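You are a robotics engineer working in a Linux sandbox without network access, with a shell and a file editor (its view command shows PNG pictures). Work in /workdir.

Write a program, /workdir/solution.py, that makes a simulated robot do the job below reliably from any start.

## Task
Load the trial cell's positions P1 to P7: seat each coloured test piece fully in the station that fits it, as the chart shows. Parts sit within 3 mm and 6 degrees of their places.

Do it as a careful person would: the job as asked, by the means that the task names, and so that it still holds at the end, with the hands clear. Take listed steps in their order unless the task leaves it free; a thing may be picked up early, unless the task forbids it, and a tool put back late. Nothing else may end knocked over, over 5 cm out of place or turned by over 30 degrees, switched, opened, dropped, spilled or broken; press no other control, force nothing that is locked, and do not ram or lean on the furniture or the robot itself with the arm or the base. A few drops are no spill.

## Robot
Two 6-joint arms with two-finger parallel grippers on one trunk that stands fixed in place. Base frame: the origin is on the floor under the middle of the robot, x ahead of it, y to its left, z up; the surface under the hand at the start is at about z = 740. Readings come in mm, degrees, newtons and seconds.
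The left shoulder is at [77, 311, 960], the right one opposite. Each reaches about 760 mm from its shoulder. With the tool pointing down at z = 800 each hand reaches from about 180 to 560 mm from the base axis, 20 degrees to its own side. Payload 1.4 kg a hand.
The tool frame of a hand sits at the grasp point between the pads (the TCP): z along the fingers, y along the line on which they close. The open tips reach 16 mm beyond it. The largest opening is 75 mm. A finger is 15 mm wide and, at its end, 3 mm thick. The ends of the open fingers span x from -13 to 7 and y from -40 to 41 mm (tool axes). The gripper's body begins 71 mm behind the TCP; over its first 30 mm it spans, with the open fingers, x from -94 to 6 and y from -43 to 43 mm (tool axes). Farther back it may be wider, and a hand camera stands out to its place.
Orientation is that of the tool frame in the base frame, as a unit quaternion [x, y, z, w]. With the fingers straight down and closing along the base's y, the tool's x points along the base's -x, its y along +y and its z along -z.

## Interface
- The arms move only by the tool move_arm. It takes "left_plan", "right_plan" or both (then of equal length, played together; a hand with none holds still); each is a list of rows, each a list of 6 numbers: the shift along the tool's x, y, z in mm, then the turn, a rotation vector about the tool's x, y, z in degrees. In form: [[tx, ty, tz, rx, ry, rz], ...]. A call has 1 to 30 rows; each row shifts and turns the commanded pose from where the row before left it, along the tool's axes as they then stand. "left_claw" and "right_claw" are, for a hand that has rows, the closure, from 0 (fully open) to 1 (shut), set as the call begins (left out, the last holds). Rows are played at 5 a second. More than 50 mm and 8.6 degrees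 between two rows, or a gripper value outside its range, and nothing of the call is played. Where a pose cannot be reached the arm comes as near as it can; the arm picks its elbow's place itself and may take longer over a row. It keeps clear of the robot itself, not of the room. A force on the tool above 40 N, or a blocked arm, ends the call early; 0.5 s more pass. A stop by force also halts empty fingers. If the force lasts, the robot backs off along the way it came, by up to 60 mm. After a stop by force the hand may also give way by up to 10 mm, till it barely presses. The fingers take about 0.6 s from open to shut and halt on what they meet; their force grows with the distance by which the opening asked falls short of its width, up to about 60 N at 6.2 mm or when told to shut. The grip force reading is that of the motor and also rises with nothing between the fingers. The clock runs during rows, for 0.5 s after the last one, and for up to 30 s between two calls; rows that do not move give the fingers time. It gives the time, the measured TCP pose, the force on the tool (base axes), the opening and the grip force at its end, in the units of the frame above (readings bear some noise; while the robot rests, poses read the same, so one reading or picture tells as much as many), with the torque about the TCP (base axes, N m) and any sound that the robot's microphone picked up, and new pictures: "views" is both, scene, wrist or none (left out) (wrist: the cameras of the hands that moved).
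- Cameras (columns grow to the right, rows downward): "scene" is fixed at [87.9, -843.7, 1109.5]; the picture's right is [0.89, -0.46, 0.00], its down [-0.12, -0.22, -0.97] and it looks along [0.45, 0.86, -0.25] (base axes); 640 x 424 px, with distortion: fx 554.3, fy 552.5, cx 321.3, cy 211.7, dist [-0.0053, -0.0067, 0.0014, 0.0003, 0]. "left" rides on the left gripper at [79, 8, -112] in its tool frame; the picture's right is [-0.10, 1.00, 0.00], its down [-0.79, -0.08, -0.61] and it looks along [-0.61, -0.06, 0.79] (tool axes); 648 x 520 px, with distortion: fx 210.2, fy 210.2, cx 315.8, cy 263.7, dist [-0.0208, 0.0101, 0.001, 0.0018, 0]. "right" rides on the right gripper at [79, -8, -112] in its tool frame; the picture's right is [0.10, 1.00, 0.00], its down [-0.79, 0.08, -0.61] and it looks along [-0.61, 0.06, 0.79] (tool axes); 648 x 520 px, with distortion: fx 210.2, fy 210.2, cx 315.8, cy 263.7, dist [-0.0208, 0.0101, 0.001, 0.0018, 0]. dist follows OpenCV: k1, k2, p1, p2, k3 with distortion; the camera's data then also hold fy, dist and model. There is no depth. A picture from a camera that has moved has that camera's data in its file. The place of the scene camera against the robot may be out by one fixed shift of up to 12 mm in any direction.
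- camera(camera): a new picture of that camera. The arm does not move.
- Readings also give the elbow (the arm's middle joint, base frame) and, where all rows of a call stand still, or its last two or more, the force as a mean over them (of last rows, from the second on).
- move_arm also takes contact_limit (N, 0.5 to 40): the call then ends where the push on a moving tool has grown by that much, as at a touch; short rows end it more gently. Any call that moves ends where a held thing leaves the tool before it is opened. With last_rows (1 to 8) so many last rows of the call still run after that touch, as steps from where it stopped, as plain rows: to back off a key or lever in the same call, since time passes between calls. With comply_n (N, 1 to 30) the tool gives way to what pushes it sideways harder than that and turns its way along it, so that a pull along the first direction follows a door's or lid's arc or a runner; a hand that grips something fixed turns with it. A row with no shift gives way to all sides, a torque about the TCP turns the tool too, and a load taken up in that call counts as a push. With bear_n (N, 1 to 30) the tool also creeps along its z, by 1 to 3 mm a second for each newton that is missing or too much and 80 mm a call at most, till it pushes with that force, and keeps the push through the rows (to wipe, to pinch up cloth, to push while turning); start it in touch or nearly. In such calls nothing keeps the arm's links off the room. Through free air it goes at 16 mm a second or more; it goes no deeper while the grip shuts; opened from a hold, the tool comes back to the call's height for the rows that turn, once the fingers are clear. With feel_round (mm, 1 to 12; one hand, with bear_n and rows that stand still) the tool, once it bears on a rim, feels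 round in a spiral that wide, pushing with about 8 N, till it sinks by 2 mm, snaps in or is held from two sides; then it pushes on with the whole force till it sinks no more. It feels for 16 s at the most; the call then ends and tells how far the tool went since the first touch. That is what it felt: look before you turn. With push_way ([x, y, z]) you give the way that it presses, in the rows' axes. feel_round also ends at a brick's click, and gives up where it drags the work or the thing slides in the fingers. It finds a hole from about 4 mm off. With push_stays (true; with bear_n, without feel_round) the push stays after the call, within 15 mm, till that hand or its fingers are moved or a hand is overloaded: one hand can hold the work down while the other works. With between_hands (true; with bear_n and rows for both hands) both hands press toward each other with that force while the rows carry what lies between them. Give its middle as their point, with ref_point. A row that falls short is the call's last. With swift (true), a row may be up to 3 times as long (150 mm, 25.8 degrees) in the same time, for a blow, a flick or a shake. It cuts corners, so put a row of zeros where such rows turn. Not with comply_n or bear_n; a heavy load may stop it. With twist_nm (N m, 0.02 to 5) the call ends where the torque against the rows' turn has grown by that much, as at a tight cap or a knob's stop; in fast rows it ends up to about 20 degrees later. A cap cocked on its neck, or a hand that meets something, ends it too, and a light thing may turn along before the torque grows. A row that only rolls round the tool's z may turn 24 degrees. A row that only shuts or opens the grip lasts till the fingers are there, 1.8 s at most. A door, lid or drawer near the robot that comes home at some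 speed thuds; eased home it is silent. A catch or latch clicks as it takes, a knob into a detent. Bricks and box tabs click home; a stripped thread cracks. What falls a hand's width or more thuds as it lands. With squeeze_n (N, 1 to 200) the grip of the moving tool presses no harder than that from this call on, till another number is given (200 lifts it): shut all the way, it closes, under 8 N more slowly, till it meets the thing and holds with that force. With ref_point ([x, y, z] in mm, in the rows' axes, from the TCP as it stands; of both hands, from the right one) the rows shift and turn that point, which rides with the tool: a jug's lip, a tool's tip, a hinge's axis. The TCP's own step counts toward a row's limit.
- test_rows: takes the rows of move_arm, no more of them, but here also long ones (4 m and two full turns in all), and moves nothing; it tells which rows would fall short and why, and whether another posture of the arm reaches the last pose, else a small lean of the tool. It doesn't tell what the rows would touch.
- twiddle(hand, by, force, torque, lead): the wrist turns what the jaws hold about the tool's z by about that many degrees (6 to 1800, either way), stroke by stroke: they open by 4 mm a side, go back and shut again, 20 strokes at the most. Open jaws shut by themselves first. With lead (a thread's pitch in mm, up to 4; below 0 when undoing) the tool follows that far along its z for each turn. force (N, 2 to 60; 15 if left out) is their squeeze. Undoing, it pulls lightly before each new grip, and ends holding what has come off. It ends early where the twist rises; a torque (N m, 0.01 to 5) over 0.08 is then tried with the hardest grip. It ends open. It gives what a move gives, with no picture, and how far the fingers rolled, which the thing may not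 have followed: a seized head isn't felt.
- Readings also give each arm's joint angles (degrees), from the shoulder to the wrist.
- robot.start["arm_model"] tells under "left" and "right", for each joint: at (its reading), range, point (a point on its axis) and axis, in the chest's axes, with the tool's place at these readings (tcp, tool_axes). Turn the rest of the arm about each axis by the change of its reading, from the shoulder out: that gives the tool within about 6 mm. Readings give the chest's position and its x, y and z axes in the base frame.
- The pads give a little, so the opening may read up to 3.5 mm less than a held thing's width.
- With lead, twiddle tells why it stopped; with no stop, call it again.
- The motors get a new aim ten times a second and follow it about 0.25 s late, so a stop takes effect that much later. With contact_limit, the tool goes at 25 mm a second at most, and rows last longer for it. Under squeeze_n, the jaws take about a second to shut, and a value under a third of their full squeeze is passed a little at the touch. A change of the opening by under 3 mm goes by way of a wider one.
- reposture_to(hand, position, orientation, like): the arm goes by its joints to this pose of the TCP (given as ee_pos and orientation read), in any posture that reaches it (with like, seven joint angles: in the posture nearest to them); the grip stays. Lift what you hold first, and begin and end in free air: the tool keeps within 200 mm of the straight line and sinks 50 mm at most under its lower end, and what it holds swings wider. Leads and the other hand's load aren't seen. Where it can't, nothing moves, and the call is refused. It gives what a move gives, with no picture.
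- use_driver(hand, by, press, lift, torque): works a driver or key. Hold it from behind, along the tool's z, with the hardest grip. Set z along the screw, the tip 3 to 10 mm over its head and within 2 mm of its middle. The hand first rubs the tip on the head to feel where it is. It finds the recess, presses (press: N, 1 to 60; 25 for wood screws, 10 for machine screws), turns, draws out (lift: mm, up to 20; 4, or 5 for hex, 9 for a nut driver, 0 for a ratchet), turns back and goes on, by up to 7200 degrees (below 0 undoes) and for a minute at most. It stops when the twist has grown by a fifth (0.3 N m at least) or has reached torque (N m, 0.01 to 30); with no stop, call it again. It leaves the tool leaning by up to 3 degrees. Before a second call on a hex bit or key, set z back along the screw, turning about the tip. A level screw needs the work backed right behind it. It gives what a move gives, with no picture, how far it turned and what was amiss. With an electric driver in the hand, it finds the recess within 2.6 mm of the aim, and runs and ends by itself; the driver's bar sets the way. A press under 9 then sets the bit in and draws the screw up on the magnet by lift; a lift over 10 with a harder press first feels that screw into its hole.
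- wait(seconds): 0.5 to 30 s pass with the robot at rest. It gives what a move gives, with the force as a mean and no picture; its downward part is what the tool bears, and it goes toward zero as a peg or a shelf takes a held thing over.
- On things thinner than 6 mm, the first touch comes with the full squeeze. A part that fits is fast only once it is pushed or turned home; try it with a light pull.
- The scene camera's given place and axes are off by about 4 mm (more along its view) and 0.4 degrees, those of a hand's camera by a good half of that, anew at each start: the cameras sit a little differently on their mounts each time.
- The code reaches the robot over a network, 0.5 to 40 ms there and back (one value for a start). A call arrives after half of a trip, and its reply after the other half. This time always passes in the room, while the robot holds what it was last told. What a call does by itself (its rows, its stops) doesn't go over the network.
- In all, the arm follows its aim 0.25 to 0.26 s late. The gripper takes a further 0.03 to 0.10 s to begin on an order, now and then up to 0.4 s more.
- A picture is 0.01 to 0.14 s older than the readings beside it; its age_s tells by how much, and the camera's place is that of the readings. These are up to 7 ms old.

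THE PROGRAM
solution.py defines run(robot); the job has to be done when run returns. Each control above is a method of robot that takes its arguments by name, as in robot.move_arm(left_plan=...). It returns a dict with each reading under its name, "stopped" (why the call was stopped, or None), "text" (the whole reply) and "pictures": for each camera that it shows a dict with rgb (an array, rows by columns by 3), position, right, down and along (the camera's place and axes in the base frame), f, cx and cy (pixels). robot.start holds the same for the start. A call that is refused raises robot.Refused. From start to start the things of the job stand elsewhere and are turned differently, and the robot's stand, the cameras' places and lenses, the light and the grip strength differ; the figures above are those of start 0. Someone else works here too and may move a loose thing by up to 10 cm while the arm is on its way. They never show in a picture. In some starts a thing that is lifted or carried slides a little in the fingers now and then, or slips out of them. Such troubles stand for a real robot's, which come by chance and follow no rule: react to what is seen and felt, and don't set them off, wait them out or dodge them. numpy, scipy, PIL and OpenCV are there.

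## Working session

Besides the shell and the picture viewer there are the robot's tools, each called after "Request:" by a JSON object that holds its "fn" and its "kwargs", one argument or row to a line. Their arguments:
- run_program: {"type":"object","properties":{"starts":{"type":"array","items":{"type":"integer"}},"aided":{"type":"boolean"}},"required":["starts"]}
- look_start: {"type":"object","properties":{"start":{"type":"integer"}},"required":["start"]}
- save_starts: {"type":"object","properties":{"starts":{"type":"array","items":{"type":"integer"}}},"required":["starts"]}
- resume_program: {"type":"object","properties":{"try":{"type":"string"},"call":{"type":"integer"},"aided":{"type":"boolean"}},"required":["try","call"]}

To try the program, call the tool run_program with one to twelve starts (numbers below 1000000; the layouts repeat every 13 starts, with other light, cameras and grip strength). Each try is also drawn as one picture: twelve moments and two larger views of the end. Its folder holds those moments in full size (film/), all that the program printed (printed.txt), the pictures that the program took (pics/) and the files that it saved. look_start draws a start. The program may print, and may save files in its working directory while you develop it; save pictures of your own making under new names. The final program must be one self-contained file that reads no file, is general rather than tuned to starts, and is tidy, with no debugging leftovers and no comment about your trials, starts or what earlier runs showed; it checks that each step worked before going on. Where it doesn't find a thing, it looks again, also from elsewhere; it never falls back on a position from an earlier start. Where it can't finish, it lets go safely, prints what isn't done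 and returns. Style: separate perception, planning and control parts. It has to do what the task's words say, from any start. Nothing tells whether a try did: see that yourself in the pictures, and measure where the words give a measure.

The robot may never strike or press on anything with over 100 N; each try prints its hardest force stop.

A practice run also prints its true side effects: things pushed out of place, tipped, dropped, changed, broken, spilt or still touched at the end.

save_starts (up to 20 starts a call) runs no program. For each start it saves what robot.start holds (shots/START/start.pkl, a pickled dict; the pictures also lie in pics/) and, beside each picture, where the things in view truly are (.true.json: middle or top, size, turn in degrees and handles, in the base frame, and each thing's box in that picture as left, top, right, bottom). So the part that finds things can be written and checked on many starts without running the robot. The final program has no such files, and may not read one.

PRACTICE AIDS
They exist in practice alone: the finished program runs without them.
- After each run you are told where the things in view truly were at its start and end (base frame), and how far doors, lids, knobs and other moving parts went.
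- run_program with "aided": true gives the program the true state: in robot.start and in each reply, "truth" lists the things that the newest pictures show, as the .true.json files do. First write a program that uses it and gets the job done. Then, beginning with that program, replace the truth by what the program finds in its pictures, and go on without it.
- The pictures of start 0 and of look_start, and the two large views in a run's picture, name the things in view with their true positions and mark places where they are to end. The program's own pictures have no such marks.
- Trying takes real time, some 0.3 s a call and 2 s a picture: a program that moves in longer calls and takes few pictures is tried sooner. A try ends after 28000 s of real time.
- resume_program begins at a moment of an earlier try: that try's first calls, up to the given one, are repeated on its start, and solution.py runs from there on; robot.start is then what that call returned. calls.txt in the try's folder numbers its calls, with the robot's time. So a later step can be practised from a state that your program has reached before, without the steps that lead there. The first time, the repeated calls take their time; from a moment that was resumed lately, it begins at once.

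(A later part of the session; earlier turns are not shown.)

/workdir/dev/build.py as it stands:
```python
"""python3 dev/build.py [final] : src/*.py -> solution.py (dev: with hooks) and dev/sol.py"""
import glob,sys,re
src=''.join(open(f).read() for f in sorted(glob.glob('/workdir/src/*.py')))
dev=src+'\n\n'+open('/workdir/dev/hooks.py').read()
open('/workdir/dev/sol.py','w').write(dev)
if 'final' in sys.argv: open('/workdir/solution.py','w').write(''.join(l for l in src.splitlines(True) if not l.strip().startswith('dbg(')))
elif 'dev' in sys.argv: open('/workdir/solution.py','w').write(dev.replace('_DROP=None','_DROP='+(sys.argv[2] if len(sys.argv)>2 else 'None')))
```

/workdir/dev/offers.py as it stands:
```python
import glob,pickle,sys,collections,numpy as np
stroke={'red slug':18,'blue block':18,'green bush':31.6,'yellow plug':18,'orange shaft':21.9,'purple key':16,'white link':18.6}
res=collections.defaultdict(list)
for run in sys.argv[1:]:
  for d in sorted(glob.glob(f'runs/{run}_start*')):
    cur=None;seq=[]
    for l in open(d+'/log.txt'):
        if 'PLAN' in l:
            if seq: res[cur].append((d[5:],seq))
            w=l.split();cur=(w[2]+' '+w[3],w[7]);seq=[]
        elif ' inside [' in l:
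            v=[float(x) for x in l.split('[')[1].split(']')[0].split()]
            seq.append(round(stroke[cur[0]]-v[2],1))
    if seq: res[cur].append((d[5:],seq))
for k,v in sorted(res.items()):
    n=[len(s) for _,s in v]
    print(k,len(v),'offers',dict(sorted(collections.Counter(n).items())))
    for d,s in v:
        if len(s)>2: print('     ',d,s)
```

Request:
{"fn": "run_program", "kwargs": {
  "starts": [55,68,81,120,94,3],
  "aided": true
}}

```text
start 55: the program ran to its end; ended at 352 s after 180 calls; force stops 0; side effects: none; picture: runs/036_start55/film.png
truly, at the start (base frame, mm): round slug middle [471.0, 86.0, 767.0], turned 90.0 degrees; square block middle [583.0, -366.0, 767.0], turned 158.0 degrees; hollow bush middle [473.0, -193.0, 762.0], turned 55.0 degrees; hexagon plug middle [517.0, 137.0, 768.0], turned 90.0 degrees; short shaft middle [514.0, 262.0, 755.0], turned -141.0 degrees; flat key middle [413.0, 391.0, 764.0], turned -155.0 degrees; two-hole link middle [495.0, -22.0, 751.0], turned -155.0 degrees
truly, at the end (base frame, mm): round slug middle [471.0, 86.0, 767.0], turned 90.0 degrees; square block middle [708.0, 160.0, 837.0], turned -151.0 degrees; hollow bush middle [473.0, -193.0, 762.0], turned 55.0 degrees; hexagon plug middle [517.0, 137.0, 768.0], turned 90.0 degrees; short shaft middle [514.0, 262.0, 755.0], turned -141.0 degrees; flat key middle [708.0, -51.0, 823.0], turned 90.0 degrees; two-hole link middle [495.0, -22.0, 751.0], turned -155.0 degrees; position chart middle [921.0, 36.0, 873.0], turned -100.0 degrees
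['blue block', 'purple key']

start 68: the program ran to its end; ended at 368 s after 193 calls; force stops 0; side effects: none; picture: runs/036_start68/film.png
truly, at the start (base frame, mm): round slug middle [471.0, 85.0, 767.0], turned 90.0 degrees; square block middle [583.0, -366.0, 767.0], turned 158.0 degrees; hollow bush middle [473.0, -193.0, 762.0], turned 55.0 degrees; hexagon plug middle [517.0, 137.0, 768.0], turned 90.0 degrees; short shaft middle [514.0, 262.0, 755.0], turned -141.0 degrees; flat key middle [413.0, 391.0, 764.0], turned -155.0 degrees; two-hole link middle [495.0, -22.0, 751.0], turned -155.0 degrees
truly, at the end (base frame, mm): round slug middle [471.0, 85.0, 767.0], turned 90.0 degrees; square block middle [709.0, 160.0, 837.0], turned -150.0 degrees; hollow bush middle [473.0, -193.0, 762.0], turned 55.0 degrees; hexagon plug middle [517.0, 137.0, 768.0], turned 90.0 degrees; short shaft middle [514.0, 262.0, 755.0], turned -141.0 degrees; flat key middle [708.0, -51.0, 823.0], turned 89.0 degrees; two-hole link middle [495.0, -22.0, 751.0], turned -155.0 degrees; position chart middle [921.0, 36.0, 873.0], turned -100.0 degrees
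['blue block', 'purple key']

start 81: the program ran to its end; ended at 335 s after 167 calls; force stops 0; side effects: none; picture: runs/036_start81/film.png
truly, at the start (base frame, mm): round slug middle [471.0, 85.0, 767.0], turned 90.0 degrees; square block middle [583.0, -366.0, 767.0], turned 158.0 degrees; hollow bush middle [473.0, -193.0, 762.0], turned 55.0 degrees; hexagon plug middle [517.0, 137.0, 768.0], turned 90.0 degrees; short shaft middle [514.0, 262.0, 755.0], turned -141.0 degrees; flat key middle [413.0, 391.0, 764.0], turned -155.0 degrees; two-hole link middle [495.0, -22.0, 751.0], turned -155.0 degrees
truly, at the end (base frame, mm): round slug middle [471.0, 85.0, 767.0], turned 90.0 degrees; square block middle [708.0, 160.0, 837.0], turned -151.0 degrees; hollow bush middle [473.0, -193.0, 762.0], turned 55.0 degrees; hexagon plug middle [517.0, 137.0, 768.0], turned 90.0 degrees; short shaft middle [514.0, 262.0, 755.0], turned -141.0 degrees; flat key middle [708.0, -51.0, 823.0], turned 90.0 degrees; two-hole link middle [495.0, -22.0, 751.0], turned -155.0 degrees; position chart middle [921.0, 36.0, 873.0], turned -100.0 degrees
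['blue block', 'purple key']

start 120: the program ran to its end; ended at 352 s after 186 calls; force stops 0; side effects: none; picture: runs/036_start120/film.png
truly, at the start (base frame, mm): round slug middle [471.0, 85.0, 767.0], turned 90.0 degrees; square block middle [583.0, -366.0, 767.0], turned 158.0 degrees; hollow bush middle [473.0, -193.0, 762.0], turned 55.0 degrees; hexagon plug middle [517.0, 137.0, 768.0], turned 90.0 degrees; short shaft middle [514.0, 262.0, 755.0], turned -141.0 degrees; flat key middle [413.0, 391.0, 764.0], turned -155.0 degrees; two-hole link middle [495.0, -22.0, 751.0], turned -155.0 degrees
truly, at the end (base frame, mm): round slug middle [471.0, 85.0, 767.0], turned 90.0 degrees; square block middle [708.0, 160.0, 837.0], turned -151.0 degrees; hollow bush middle [473.0, -193.0, 762.0], turned 55.0 degrees; hexagon plug middle [517.0, 137.0, 768.0], turned 90.0 degrees; short shaft middle [514.0, 262.0, 755.0], turned -141.0 degrees; flat key middle [708.0, -51.0, 823.0], turned 89.0 degrees; two-hole link middle [495.0, -22.0, 751.0], turned -155.0 degrees; position chart middle [921.0, 36.0, 873.0], turned -100.0 degrees
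['blue block', 'purple key']

start 94: the program ran to its end; ended at 368 s after 194 calls; force stops 0; side effects: none; picture: runs/036_start94/film.png
truly, at the start (base frame, mm): round slug middle [471.0, 85.0, 767.0], turned 90.0 degrees; square block middle [583.0, -366.0, 767.0], turned 158.0 degrees; hollow bush middle [473.0, -193.0, 762.0], turned 55.0 degrees; hexagon plug middle [517.0, 137.0, 768.0], turned 90.0 degrees; short shaft middle [514.0, 262.0, 755.0], turned -141.0 degrees; flat key middle [413.0, 391.0, 764.0], turned -155.0 degrees; two-hole link middle [495.0, -22.0, 751.0], turned -155.0 degrees
truly, at the end (base frame, mm): round slug middle [471.0, 85.0, 767.0], turned 90.0 degrees; square block middle [708.0, 160.0, 837.0], turned -151.0 degrees; hollow bush middle [473.0, -193.0, 762.0], turned 55.0 degrees; hexagon plug middle [517.0, 137.0, 768.0], turned 90.0 degrees; short shaft middle [514.0, 262.0, 755.0], turned -141.0 degrees; flat key middle [708.0, -51.0, 823.0], turned 90.0 degrees; two-hole link middle [495.0, -22.0, 751.0], turned -155.0 degrees; position chart middle [921.0, 36.0, 873.0], turned -100.0 degrees
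['blue block', 'purple key']

start 3: the program ran to its end; ended at 398 s after 217 calls; force stops 0; side effects: none; picture: runs/036_start3/film.png
truly, at the start (base frame, mm): round slug middle [471.0, 85.0, 767.0], turned 90.0 degrees; square block middle [583.0, -366.0, 767.0], turned 158.0 degrees; hollow bush middle [473.0, -193.0, 762.0], turned 55.0 degrees; hexagon plug middle [517.0, 137.0, 768.0], turned 90.0 degrees; short shaft middle [514.0, 262.0, 755.0], turned -141.0 degrees; flat key middle [413.0, 391.0, 764.0], turned -155.0 degrees; two-hole link middle [495.0, -22.0, 751.0], turned -155.0 degrees
truly, at the end (base frame, mm): round slug middle [471.0, 85.0, 767.0], turned 90.0 degrees; square block middle [708.0, 160.0, 837.0], turned -59.0 degrees; hollow bush middle [473.0, -193.0, 762.0], turned 55.0 degrees; hexagon plug middle [517.0, 137.0, 768.0], turned 90.0 degrees; short shaft middle [514.0, 262.0, 755.0], turned -141.0 degrees; flat key middle [708.0, -51.0, 823.0], turned 90.0 degrees; two-hole link middle [495.0, -22.0, 751.0], turned -155.0 degrees; position chart middle [921.0, 36.0, 873.0], turned -100.0 degrees
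the right arm was stopped: stopped in row 9 (right hand): the held thing left the tool; the commanded pose is now the measured one
['blue block', 'purple key']
```

```bash
cd /workdir; python3 dev/sm.py 036 | cut -c1-200; python3 dev/offers.py 036
```

```text
== 036_start120
  74 key l l10 w16+24 c20.8 RELAY hp G15.4 u L-0 -1
 140 key r l65 w46+12 c17.1 hp G45.0 uu L1 6 -0 in(-0.4 -0.1 0.7)  Ske.91(1.2)
 225 block r l20 w28+24 c11.7 RELAY hp G27.5 u L1 0
 281 block l l60 w38+12 c7.5 hp G37.5 ?
   !!323.9 NOTE astray [ 0.  -0.  -2.3  1.9 -0.2 -0.3]
     uuu L-4 1 0 in(-0.2 0.1 0.7)  Sbl.93(1.1)
['blue block', 'purple key']

== 036_start3
  75 key l l10 w16+24 c20.6 RELAY hp G15.4 u L1 1
 141 key r l65 w46+12 c16.5 hpp G45.2 uuu L-1 1 1 in(-0.2 -0.0 0.8)  Ske.89(0.9)
 231 block r l20 w28+24 c11.7 RELAY hp G27.4 
   !!251.4 STOP t: 251.4
     
   !!251.4 MISHAP the right arm was stopped: stopped in row 9 (right hand): the held thing left the tool; the commanded pose is now the measured one
      S-
 268 block r l50 w28+24 c17.3 RELAY hp G27.5 uu L1 2
 334 block l l60 w38+12 c7.8 hp G37.5 uu L-1 2 2 in(-0.4 0.2 1.2)  Sbl.85(1.1)
the right arm was stopped: stopped in row 9 (right hand): the held thing left the tool; the commanded pose is now the measured one
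['blue block', 'purple key']

== 036_start55
  76 key l l10 w16+24 c20.4 RELAY hp G15.6 u L1 -1
 137 key r l65 w46+12 c16.8 hp G45.0 uu L1 14 14
   !!213.2 NOTE wriggle [0.  0.  2.5]
      3 1 1 in(-0.3 0.5 1.0)  Ske.91(1.1)
 228 block r l20 w28+24 c11.7 RELAY hp G27.3 u L0 0
 277 block l l60 w38+12 c7.5 hp G37.5 uuu L0 9 0 in(-0.4 0.4 0.8)  Sbl.89(0.7)
['blue block', 'purple key']

== 036_start68

   !!74.8 NOTE astray [-0.1  0.2 -1.7 -0.1 -0.1 -0. ]
     
  76 key l l10 w16+24 c20.5 RELAY hp G15.6 u L0 -0
 136 key r l65 w46+12 c16.6 hp G45.0 uu L0 2 1 in(-0.5 0.3 0.7)  Ske.85(1.3)
 215 block r l20 w28+24 c11.7 RELAY hp G27.5 u L1 1
 272 block l l60 w38+12 c7.5 hp G37.4 uuu L0 16 15 16
   !!345.9 NOTE wriggle [0.  0.  2.5]
      16 16
   !!351.4 NOTE wriggle [1.5 0.  0. ]
      16 16
   !!356.8 NOTE wriggle [ 0.   0.  -2.5]
      6 1 in(0.5 -0.2 0.7)  Sbl.93(0.9)
['blue block', 'purple key']

== 036_start81
~
  79 key l l10 w16+24 c20.3 RELAY hp G15.4 [slid 1 0 4 0 -1 -0]u L-0 -2
 125 key r l65 w46+12 c16.8 hp G44.9 uu L-0 13 14
   !!207.4 NOTE wriggle [0.  0.  2.5]
      14 0 in(-0.1 -0.0 0.7)  Ske.80(1.5)
 219 block r l20 w28+24 c11.7 RELAY hp G27.4 u L1 1
 268 block l l60 w38+12 c7.5 hp G37.5 uuu L1 10 0 in(-0.3 0.1 0.7)  Sbl.93(0.9)
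['blue block', 'purple key']

== 036_start94
  75 key l l10 w16+24 c20.3 RELAY hp G15.4 u L0 0
 142 key r l65 w46+12 c16.6 hpp G44.8 uu L-0 14 14
   !!222.1 NOTE wriggle [0.  0.  2.5]
      2 1 2 in(-0.3 0.3 1.0)  Ske.94(1.1)
 236 block r l20 w28+24 c11.7 RELAY hp G27.7 u L1 1
 297 block l l60 w38+12 c7.5 hp G37.6 uuu L0 7 1 1 in(0.0 0.1 0.7)  Sbl.94(1.1)
['blue block', 'purple key']

('blue block', 'w38+12') 6 offers {1: 6}
('purple key', 'w46+12') 6 offers {1: 6}
```

```bash
cd /workdir; cp -r src src_036; python3 dev/build.py final; python3 dev/lint.py; grep -n "dbg\|open(\|pickle\|truth" solution.py; python3 -m pyflakes solution.py 2>&1 | head; sed -n 1,240p solution.py
```

```text
2606 lines
2064:    def open(self, opening):
2304:        self.arm.open(self.pinch.release)
2363:            self.arm.open(self.pinch.release)
2416:        hand.arm.open(FULL_OPENING)
2519:            hand.arm.open(plan.pinch.opening)
python3.13: No module named pyflakes
"""Load the trial cell: seat the seven test pieces in their stations P1 to P7.

Lengths are in mm and angles in degrees; poses are 4 x 4 matrices. The work is planned in the cell
frame: its origin is on the plate between P3 and P5, x points to the rail, y to P1, z up.
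The file has six parts: geometry, models, perception, planning, control and the job itself.
"""
from contextlib import suppress
from dataclasses import dataclass, field, replace
from functools import cached_property, partial
from itertools import chain, islice, product

import cv2
import numpy as np
from numpy.linalg import inv, norm
from scipy.ndimage import maximum_filter1d
from scipy.spatial import ConvexHull
from scipy.spatial.transform import Rotation

# ======================================================================================== geometry

X, Y, Z = range(3)
EYE = np.eye(4)
UP = np.array([0., 0., 1.])


def unit(vectors):
    return vectors / np.maximum(norm(vectors, axis=-1, keepdims=True), 1e-9)


def dot(a, b):
    return (a * b).sum(-1)


def ramp(value, zero, one):
    """Rises from 0 to 1 as the value goes from `zero` to `one`."""
    return np.clip((value - zero) / (one - zero), 0, 1)


def shift(x=0., y=0., z=0.):
    offset = np.stack(np.broadcast_arrays(x, y, z), -1)
    pose = np.tile(EYE, offset.shape[:-1] + (1, 1))
    pose[..., :3, 3] = offset
    return pose


def spin(axis, degrees):
    angle = np.radians(degrees)
    i, j = (axis + 1) % 3, (axis + 2) % 3
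    pose = np.tile(EYE, np.shape(angle) + (1, 1))
    pose[..., i, i] = pose[..., j, j] = np.cos(angle)
    pose[..., j, i], pose[..., i, j] = np.sin(angle), -np.sin(angle)
    return pose


def pose_of(vector):
    """Pose from six numbers: a shift and a rotation vector."""
    vector = np.asarray(vector, float)
    pose = shift(vector[..., 0], vector[..., 1], vector[..., 2])
    turns = Rotation.from_rotvec(vector[..., 3:].reshape(-1, 3), degrees=True)
    pose[..., :3, :3] = turns.as_matrix().reshape(vector.shape[:-1] + (3, 3))
    return pose


def vector_of(pose):
    turns = Rotation.from_matrix(pose[..., :3, :3].reshape(-1, 3, 3)).as_rotvec(degrees=True)
    return np.concatenate([pose[..., :3, 3], turns.reshape(pose.shape[:-2] + (3,))], -1)


def carry(pose, points):
    return points @ np.swapaxes(pose[..., :3, :3], -1, -2) + pose[..., None, :3, 3]


def moved(pose, offset):
    """The pose shifted by an offset that is given in the outer frame."""
    return shift(*np.moveaxis(np.asarray(offset, float), -1, 0)) @ pose


def changed(pose, change):
    """The pose shifted, and turned about its own origin, by a change in the outer frame's axes."""
    middle = shift(*pose[:3, 3])
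    return middle @ change @ inv(middle) @ pose


def line_between(start, end, step=8.):
    """Poses along a straight line."""
    change = vector_of(inv(start) @ end)
    count = int(max(norm(change[:3]) / step, norm(change[3:]) / 2)) + 1
    return start @ pose_of(np.arange(count + 1)[:, None] / count * change)


def way_across(way, axis):
    """The direction nearest to a way that is square to an axis."""
    return unit(way - dot(way, axis)[..., None] * axis)


def spread(*deviations):
    return np.diag(np.square(np.array(deviations, float)))


def with_slopes(function, values, step=.01):
    """A function's result at the values, and its slopes against each of them."""
    count = values.shape[-1]
    results = function(values[..., None, :] + step * np.eye(count + 1, count, -1))
    return results[..., 0, :], np.swapaxes(results[..., 1:, :] - results[..., :1, :], -1, -2) / step


def least_squares(slopes, wanted, noise, freedom):
    """The change for which slopes @ change comes nearest to what is wanted, each in its own measure."""
    gain = spread(*freedom) @ slopes.T
    return gain @ np.linalg.solve(slopes @ gain + spread(*noise), wanted)


def random_search(misfit, centres, draws, kept, first_spread, spreads):
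    """Poses with a low misfit, the best first: the best of many draws, improved in ever finer random steps."""
    random = np.random.default_rng(0)
    poses = centres @ pose_of(random.normal(0, 1, (draws, 6)) * first_spread)
    poses = poses[np.argsort(misfit(poses))[:kept]]
    for size in spreads:
        trials = poses @ pose_of(np.r_[np.zeros((1, 1, 6)), random.normal(0, 1, (19, 1, 6)) * size])
        poses = trials[misfit(trials).argmin(0), np.arange(kept)]
    return poses[np.argsort(misfit(poses))]


SIDES = {"left": 1, "right": -1}
JOINT_RANGE = np.array([[-148, -88, 22, -88, 2, -118], [173, 118, 175, 88, 178, 118]], float)
PARKED = np.array([-33., 6., 93., 81., 90., -32.])
SHOULDER, SHOULDER_OUT = np.array([60., 300., 960.]), 20.
UPPER_ARM, FOREARM, FOREARM_RISE, WRIST_LINK = 264., 245., 60., 74.
WRIST_TO_TOOL = shift(166.3, 0, -44) @ spin(Y, 90)


def other_hand(hand):
    return "left" if hand == "right" else "right"


def shoulder_of(hand):
    return SHOULDER * [1, SIDES[hand], 1]


def arm_frames(hand, joints):
    """Base-frame poses of the elbow, the two wrist joints and the tool."""
    side, q = SIDES[hand], np.moveaxis(np.asarray(joints, float), -1, 0)
    upper = shift(*shoulder_of(hand)) @ spin(Z, -side * q[0]) @ shift(SHOULDER_OUT) @ spin(Y, q[1])
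    elbow = upper @ shift(z=UPPER_ARM) @ spin(Y, q[2] - 90)
    bend = elbow @ shift(FOREARM, 0, FOREARM_RISE) @ spin(Y, q[3])
    wrist = bend @ shift(WRIST_LINK) @ spin(Z, side * (q[4] - 90))
    return elbow, bend, wrist, wrist @ spin(X, -side * q[5]) @ WRIST_TO_TOOL


def tool_at(hand, joints):
    return arm_frames(hand, joints)[-1]


def joints_for(hand, tool):
    """Joint angles for base-frame tool poses; NaN where the arm is too short."""
    side = SIDES[hand]
    wrist = tool @ inv(WRIST_TO_TOOL)
    x, y, z = np.moveaxis(wrist[..., :3, 3] - shoulder_of(hand), -1, 0)
    heading = np.degrees(np.arctan2(y, x))
    local = spin(Z, -heading) @ wrist
    pitch = np.arctan2(-local[..., 2, 0], local[..., 0, 0])
    yaw = np.arcsin(np.clip(local[..., 1, 0], -1, 1))
    roll = np.arctan2(-local[..., 1, 2], local[..., 1, 1])
    out = np.hypot(x, y) - SHOULDER_OUT - WRIST_LINK * np.cos(pitch)
    up = z + WRIST_LINK * np.sin(pitch)
    lower = np.hypot(FOREARM, FOREARM_RISE)
    cosine = (out ** 2 + up ** 2 - UPPER_ARM ** 2 - lower ** 2) / (2 * UPPER_ARM * lower)
    fold = np.arccos(np.where(np.abs(cosine) <= 1, cosine, np.nan))
    lean = np.arctan2(out, up) - np.arctan2(lower * np.sin(fold), UPPER_ARM + lower * cosine)
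    elbow = fold + np.arctan2(FOREARM_RISE, FOREARM)
    rest = [lean, elbow, pitch - lean - elbow + np.pi / 2, np.pi / 2 + side * yaw, -side * roll]
    return np.stack([-side * heading, *np.degrees(rest)], -1)


def joint_room(joints):
    """Distance of the tightest joint from the end of its range; below 0 if out of reach."""
    room = np.minimum(joints - JOINT_RANGE[0], JOINT_RANGE[1] - joints).min(-1)
    return np.nan_to_num(room, nan=-1.)


class Solid:
    """A convex body, given by points that span it."""

    def __init__(self, corners, planes=None):
        if planes is None:
            planes = np.unique(ConvexHull(corners).equations.round(4), axis=0)
        self.corners, self.planes = corners, planes
        self.low, self.high = corners.min(0), corners.max(0)
        self.middle = (self.low + self.high) / 2
        self.radius = norm(corners - self.middle, axis=1).max()

    def placed(self, pose):
        return Solid(carry(pose, self.corners), self.planes @ inv(pose))

    def distance(self, points):
        """A lower bound of the distance from the body; below 0 inside it."""
        return (points @ self.planes[:, :3].T + self.planes[:, 3]).max(-1)

    def hides(self, eye, points):
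        """Whether the body stands between each point and the eye."""
        length = norm(eye - points, axis=1)
        way, toward = (eye - points) / length[:, None], self.middle - points
        nearest = np.clip(dot(toward, way), 0, length)[:, None] * way
        hidden = norm(toward - nearest, axis=1) < self.radius
        if hidden.any():
            slope = way[hidden] @ self.planes[:, :3].T
            slope[np.abs(slope) < 1e-9] = 1e-9
            meet = -(points[hidden] @ self.planes[:, :3].T + self.planes[:, 3]) / slope
            enter = np.where(slope < 0, meet, 0).max(1)
            leave = np.minimum(np.where(slope > 0, meet, np.inf).min(1), length[hidden])
            hidden[hidden] = leave > np.maximum(enter, 1.5)
        return hidden


def circle(radius, corners=32, phase=0.):
    angles = np.radians(phase) + 2 * np.pi * np.arange(corners) / corners
    return radius * np.c_[np.cos(angles), np.sin(angles)]


def rectangle(length, width, cut=0.):
    a, b = length / 2, width / 2
    half = [[a, cut - b], [a, b - cut], [a - cut, b], [cut - a, b]] if cut else [[a, -b], [a, b]]
    return np.vstack([half, -np.array(half)])


def at_height(outline, z):
    return np.c_[outline, np.full(len(outline), float(z))]


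def grid(xs, ys, zs):
    return np.stack(np.meshgrid(xs, ys, zs, indexing="ij"), -1).reshape(-1, 3).astype(float)


def block(xs, ys, zs):
    return Solid(grid(xs, ys, zs))


# ========================================================================================== models

CREASE, CONTOUR, BRIGHT_INSIDE, BRIGHT_LINE = range(4)
```

```bash
cd /workdir; sed -n '330,622p' src/30_vision.py
```

```text
        values = self.values if values is None else values
        arm = values[..., 6:21] if hand == "left" else values[..., 21:]
        sag = np.insert(arm[..., 6:9] * gravity_levers(hand, joints), [0, 3, 3], 0, axis=-1)
        return arm[..., :6] + sag + arm[..., 9:] * lag

    def tool(self, hand, joints, lag=0., values=None):
        """The tool's true pose in the cell at these readings."""
        cell = pose_of((self.values if values is None else values)[..., :6])
        return inv(cell) @ tool_at(hand, joints + self.joint_error(hand, joints, lag, values))

    def readings_for(self, hand, tool):
        true = joints_for(hand, self.cell @ tool)
        return true - self.joint_error(hand, true)

    def linearised(self, hand, joints, lag, mount, measured):
        """The cameras' modelled poses against the measured ones, and the slopes of that."""
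        trials = self.values + np.vstack([np.zeros(len(self.values)), .01 * np.eye(len(self.values))])
        misses = vector_of(inv(measured) @ self.tool(hand, joints, lag, trials[:, None]) @ mount)
        return misses[0], np.moveaxis(misses[1:] - misses[0], 0, -1) / .01

    def camera(self, hand, joints, lag, mount):
        """The expected pose of a hand's camera, and its covariance."""
        pose = self.tool(hand, joints, lag) @ mount
        slopes = self.linearised(hand, joints[None], lag[None], mount, pose)[1][0]
        return pose, slopes @ self.covariance @ slopes.T + 2 * self.LEFT_OVER

    def add(self, hand, joints, lag, mount, measured, information):
        weight = information @ inv(np.eye(6) + self.LEFT_OVER @ information)
        self.sightings[hand].append((joints, lag, mount, measured, weight))
        for _ in range(2):
            normal, pull = self.prior.copy(), self.prior @ (self.usual - self.values)
            for name, sightings in self.sightings.items():
                if sightings:
                    *seen, weights = (np.array(column) for column in zip(*sightings))
                    misses, slopes = self.linearised(name, *seen)
                    oddness = np.einsum("ni,nij,nj->n", misses, weights, misses)
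                    weights = weights / (1 + oddness / 60 * (len(sightings) > 4))[:, None, None]
                    weighted = np.einsum("nik,nij->nkj", slopes, weights)
                    normal += np.einsum("nkj,njl->kl", weighted, slopes)
                    pull -= np.einsum("nkj,nj->k", weighted, misses)
            self.covariance = inv(normal)
            self.values = self.values + self.covariance @ pull


def gravity_levers(hand, joints):
    """How far the hand's weight hangs out from joints 2, 3 and 4, against a middling posture."""
    elbow, bend, _, tool = arm_frames(hand, joints)
    points = np.stack([carry(tool, np.array([[-20., 0., -120.]]))[..., 0, :], elbow[..., :3, 3], bend[..., :3, 3]])
    heading = np.radians(-SIDES[hand] * joints[..., 0])
    outward = np.stack([np.cos(heading), np.sin(heading)], -1)
    weight, at_elbow, at_bend = dot((points - shoulder_of(hand))[..., :2], outward)
    return np.stack([(weight - SHOULDER_OUT) / 400, (weight - at_elbow) / 250, (weight - at_bend) / 100], -1)


# ---- finding the pieces

PIECE_QUALITY, HELD_QUALITY = .5, .72
WHOLE_TABLE = np.array([TABLE_X, TABLE_Y]).T


@dataclass
class Sighting:
    pose: np.ndarray
    score: float
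    grain: float        # mm per pixel
    flat: bool = True   # whether the piece was taken to rest on a level floor

    @property
    def worth(self):
        return self.score - .08 * self.grain


def floor_under(x, y):
    """The level on which a loose piece would rest here."""
    return np.where((PLATE_X[0] < x) & (x < PLATE_X[1]) & (np.abs(y) < PLATE_Y[1]), 0., TABLE_LEVEL)


def off_plate(points):
    """How far points lie beside the plate; 0 over it."""
    return PLATE.distance(points * [1, 1, 0])


def on_table(x, y):
    """Whether a loose piece may be here: on the table and not in the chart."""
    return (TABLE_X[0] < x) & (x < TABLE_X[1]) & (np.abs(y) < TABLE_Y[1]) & ((x < 230) | (np.abs(y) > 380))


def resting(piece, turn, x, y):
    """The pose of a piece that lies at this place under this turn."""
    return shift(x, y, floor_under(x, y) - carry(turn, piece.shape.corners)[:, Z].min()) @ turn


def stencil(view, piece, pose):
    """A mask of the piece's outline, and its corner in the picture."""
    outlines = [view.project(carry(pose, solid.corners)) for solid in piece.shape.solids]
    corner = np.floor(np.vstack(outlines).min(0))
    mask = np.zeros(np.clip(np.vstack(outlines).max(0) - corner + 2, 2, 400).astype(int)[::-1], np.float32)
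    for outline in outlines:
        fill_hull(mask, outline - corner)
    return mask, corner


def colour_patches(view, piece, tint, area):
    """Places within the area where the picture has about a piece's worth of its colour."""
    patches = cv2.morphologyEx((tint > .5).astype(np.uint8), cv2.MORPH_OPEN, np.ones((2, 2)))
    _, _, sizes, middles = cv2.connectedComponentsWithStats(cv2.morphologyEx(patches, cv2.MORPH_CLOSE, np.ones((3, 3))))
    places = []
    for size, uv in zip(sizes[1:, cv2.CC_STAT_AREA], middles[1:]):
        place = view.on_level(uv, TABLE_LEVEL + 22) if size > 15 else None
        if place is not None and on_table(*place[:2]) and (area[0] < place[:2]).all() and (place[:2] < area[1]).all():
            share = size / stencil(view, piece, resting(piece, EYE, *place[:2]))[0].sum().clip(1)
            if .15 < share < 3.5:
                places.append((abs(np.log(share)), place))
    return [place for _, place in sorted(places, key=lambda entry: entry[0])[:3]]


def coloured_guesses(view, piece, hidden, area):
    """Resting poses of a coloured piece, each with how well its outline covers the colour."""
    tint = view.marks_of(piece)[0]
    turns = [spin(Z, yaw) @ rest for k, rest in enumerate(piece.rests)
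             for yaw in (np.arange(0, 180, 15.) if k else piece.yaws)]
    for middle in colour_patches(view, piece, tint, area):
        span = int(90 * view.focal[0] / max(carry(inv(view.pose), middle[None])[0, Z], 60)) + 6
        origin = np.round(view.project(middle[None])[0]) - span
        window = np.stack(np.meshgrid(*[np.arange(2 * span)] * 2), -1) + origin
        inside = (window >= 0).all(-1) & (window < view.size).all(-1)
        colour, bare = (view.sample(image, window) * inside for image in (tint, (1 - tint) * ~hidden))
        guesses = []
        for turn in turns:
            pose = resting(piece, turn, *middle[:2])
            mask, corner = stencil(view, piece, pose)
            if max(mask.shape) >= 2 * span:
                continue
            hits, misses = (cv2.matchTemplate(image, mask, cv2.TM_CCORR) for image in (colour, bare))
            row, column = np.unravel_index((hits - .7 * misses).argmax(), hits.shape)
            near = colour[max(row - 6, 0):row + mask.shape[0] + 6, max(column - 6, 0):column + mask.shape[1] + 6]
            place = view.on_level(view.project(pose[None, :3, 3])[0] + origin + [column, row] - corner, pose[Z, 3])
            if place is not None:
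                overlap = hits[row, column] / max(near.sum() + misses[row, column], .6 * mask.sum())
                guesses.append((overlap, resting(piece, turn, *place[:2])))
        yield from sorted(guesses, key=lambda guess: -guess[0])[:5]


def white_guesses(view, piece, hidden, area):
    """Resting poses of the link: its top is brighter than all round it, with two dark holes if upright."""
    step, border = 2., 20
    xs, ys = (np.arange(low - border * step, high + border * step, step) for low, high in area.T)
    x, y = np.meshgrid(xs[border:-border], ys[border:-border], indexing="ij")
    brightness = np.where(hidden | view.cover(LABEL_CARDS, grow=1), np.nan, view.image.min(2) + 10)
    guesses = [], []
    for floor in (TABLE_LEVEL, 0.):
        light, shown = view.level_map(brightness, xs, ys, floor + 23)
        light = np.log(np.where(shown, light, np.nan))
        possible = on_table(x, y) & (floor_under(x, y) == floor)
        for yaw in np.arange(0, 180, 10.) if possible.any() else ():
            def at(*points):
                offsets = border + np.round(np.array(points) @ spin(Z, yaw)[:2, :2].T / step).astype(int)
                return np.array([light[i:i + x.shape[0], j:j + x.shape[1]] for i, j in offsets])

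            def darker(points, contrast):
                return np.nan_to_num(np.clip((face - at(*points)) / contrast, -1, 1), nan=.3)

            face = at((0, 0), (7, 5), (7, -5), (-7, 5), (-7, -5)).min(0)
            ring = darker([(u, v) for u in (-22, 0, 22) for v in (-17, 17)] + [(-38, 0), (38, 0)], .1).mean(0)
            upright = .55 * ring + .45 * darker([(-19, 0), (19, 0)], .3).min(0)
            lying = .9 * ring - darker([(-26, 0), (-17, 0), (17, 0), (26, 0)], .15).max(0).clip(0)
            for rest, score, found in zip(piece.rests, (upright, lying), guesses):
                score = cv2.blur(np.where(possible & np.isfinite(face), score, 0).astype(np.float32), (2, 2))
                best = np.unravel_index(score.argmax(), score.shape)
                found.append((score[best], resting(piece, spin(Z, yaw) @ rest, x[best], y[best])))
    return [guess for found in guesses for guess in sorted(found, key=lambda guess: -guess[0])[:5]]


def blockers_near(view, pose, others):
    """The solids of the cell and of other pieces that may hide a thing at this pose, in the camera's frame."""
    return [solid.placed(inv(view.pose)) for solid in (*CELL.solids, *others)
            if norm(solid.middle - pose[:3, 3]) < solid.radius + 200]


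def refine_piece(view, piece, pose, covariance, reaches, others, tint, start=None):
    """Fits a piece that is near this pose in the cell; the covariance is in the cell's axes."""
    middle = shift(*pose[:3, 3])
    fit = fit_edges(view, piece.shape, inv(view.pose) @ middle, inv(middle) @ pose, covariance, reaches,
                    blockers_near(view, pose, others), tint, start)
    return changed(pose, fit.change), fit


def colour_share(view, piece, pose, others, tint):
    """How much of what should show of a piece at this pose has its colour."""
    local = carry(inv(view.pose) @ pose, .75 * piece.shape.samples[0])
    local = local[view.shows(local)]
    for solid in (*view.robot, *blockers_near(view, pose, others)):
        local = local[~solid.hides(np.zeros(3), local)]
    return view.sample(tint, view.pixels(local)).mean() if len(local) > 10 else 0.


def find_piece(view, piece, others=(), near=None, radius=130.):
    """The best sighting of a loose piece in this view, or None. Others are solids that may hide it."""
    area = WHOLE_TABLE if near is None else np.array([near[:2] - radius, near[:2] + radius])
    tint = view.tint(piece)
    hidden = view.robot_mask | view.cover([*CELL.solids, *RAIL_FRAME, *others], grow=1)
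    sightings = []
    for likeness, guess in (white_guesses if tint is None else coloured_guesses)(view, piece, hidden, area):
        if likeness > .5:
            pose, fit = refine_piece(view, piece, guess, spread(8, 8, 1, .3, .3, 12), (5, 4, 3, 2, 2), others, tint)
            grain = view.grain(pose)
            doubt = .06 * grain * (pose[Z, Z] < .9)
            if fit.quality > PIECE_QUALITY:
                sightings.append(Sighting(pose, (likeness + fit.quality) / 2 - doubt, grain))
    return max(sightings, key=lambda sighting: sighting.score, default=None)


# ---- finding a piece that may lean on something, from several views

class Silhouette:
    """What one view shows of a piece round a point: how far its colour reaches, and where it is not."""

    DIRECTIONS = circle(1, 16)

    def __init__(self, view, piece, middle, others):
        self.view, self.piece, self.grain = view, piece, view.grain(shift(*middle))
        sure, bare = view.marks_of(piece)
        eye, solids = view.pose[:3, 3], [*CELL.solids, *others]
        in_front = [solid for solid in solids if solid.distance(eye) < norm(middle - eye)]
        self.bare = (bare * ~(view.robot_mask | view.cover(in_front, grow=1))).astype(np.float32)
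        coloured = cv2.morphologyEx((sure > .5).astype(np.uint8), cv2.MORPH_OPEN, np.ones((3, 3)))
        patches = cv2.connectedComponents(coloured)[1]
        near = np.setdiff1d(patches[view.cover([around([middle], 18)])], 0)
        pixels = np.argwhere(np.isin(patches, near))[:, ::-1]
        self.reach = (pixels @ self.DIRECTIONS.T).max(0) if len(pixels) else None

    def misfit(self, poses):
        """By about how many millimetres the piece at these poses differs from what is seen."""
        shape = self.piece.shape
        inner = self.view.project(carry(poses, .85 * shape.samples[0][::4]))
        spill = self.view.sample(self.bare, inner).mean(-1)
        if self.reach is None:
            return 12 * spill
        reach = (self.view.project(carry(poses, shape.corners)) @ self.DIRECTIONS.T).max(-2)
        beyond = (reach - self.reach) * self.grain
        return 12 * spill + np.minimum(np.maximum(-beyond, .15 * beyond), 15).mean(-1)


def meeting_point(views, piece, place):
    """The point near a place on which the views agree that it has the piece's colour."""
    across = np.arange(-90, 91, 6.)
    points = grid(place[X] + across, place[Y] + across, np.arange(-4, 110, 6.))
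    evidence = -.002 * points[..., Z]
    for view in views:
        size = int(24 / view.grain(shift(*place))) + 1
        evidence += np.sqrt(view.at(cv2.blur(view.marks_of(piece)[0], (size, size)), inv(view.pose), points).clip(0))
    return points[evidence.argmax()]


def tumbled_guesses(piece, middle, misfit):
    """Distinct poses of any turn near a point that have a low misfit, the best first."""
    turns = pose_of(np.c_[np.zeros((3000, 3)), Rotation.random(3000, 0).as_rotvec(degrees=True)])
    steps = np.geomspace(6, .6, 16)[:, None] * [1, 1, 1, 3, 3, 3]
    guesses = []
    for pose in random_search(misfit, moved(turns, middle), len(turns), 60, [5, 5, 5, 0, 0, 0], steps):
        if all(norm(vector_of(inv(guess) @ piece.like(pose, guess)) / [1, 1, 1, 3, 3, 3]) > 5 for guess in guesses):
            guesses.append(pose)
    return guesses


def refine_jointly(views, piece, pose, others):
    """Fits a piece to the edges in several views at once; its pose and the quality of the fit."""
    tints = [view.tint(piece) for view in views]
    for size, reach in ((3, 6), (2, 4), (1, 3), (.3, 2)):
        freedom = spread(*size * np.array([1, 1, 1, 3, 3, 3]))
        fits = [refine_piece(view, piece, pose, freedom, (reach, reach), others, tint)[1]
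                for view, tint in zip(views, tints)]
        pull = sum((fit.information + inv(freedom)) @ vector_of(fit.change) for fit in fits)
        pose = changed(pose, pose_of(np.linalg.solve(sum(fit.information for fit in fits) + inv(freedom), pull)))
    return pose, sum(fit.quality * fit.count for fit in fits) / (sum(fit.count for fit in fits) + 20)


def locate_piece(views, piece, place, others):
    """A sighting of a piece that lies near a place in any way at all, or None."""
    middle = meeting_point(views, piece, place)
    silhouettes = [Silhouette(view, piece, middle, others) for view in views]
    if sum(silhouette.reach is not None for silhouette in silhouettes) < 2:
        return None

    def misfit(poses):
        return np.mean([silhouette.misfit(poses) for silhouette in silhouettes], 0)

    flat = filter(None, (find_piece(view, piece, others, middle, 50.) for view in views))
    guesses = [sighting.pose for sighting in flat] + tumbled_guesses(piece, middle, misfit)[:25]
    fits = [refine_jointly(views, piece, guess, others) for guess in guesses]
    score, pose = max(((quality - .05 * misfit(pose[None])[0], pose) for pose, quality in fits), key=lambda fit: fit[0])
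    dbg("located", views, piece, pose, score, [(q, misfit(p[None])[0]) for p, q in fits])
    return Sighting(pose, score, views[0].grain(pose), flat=False) if score > .36 else None
```

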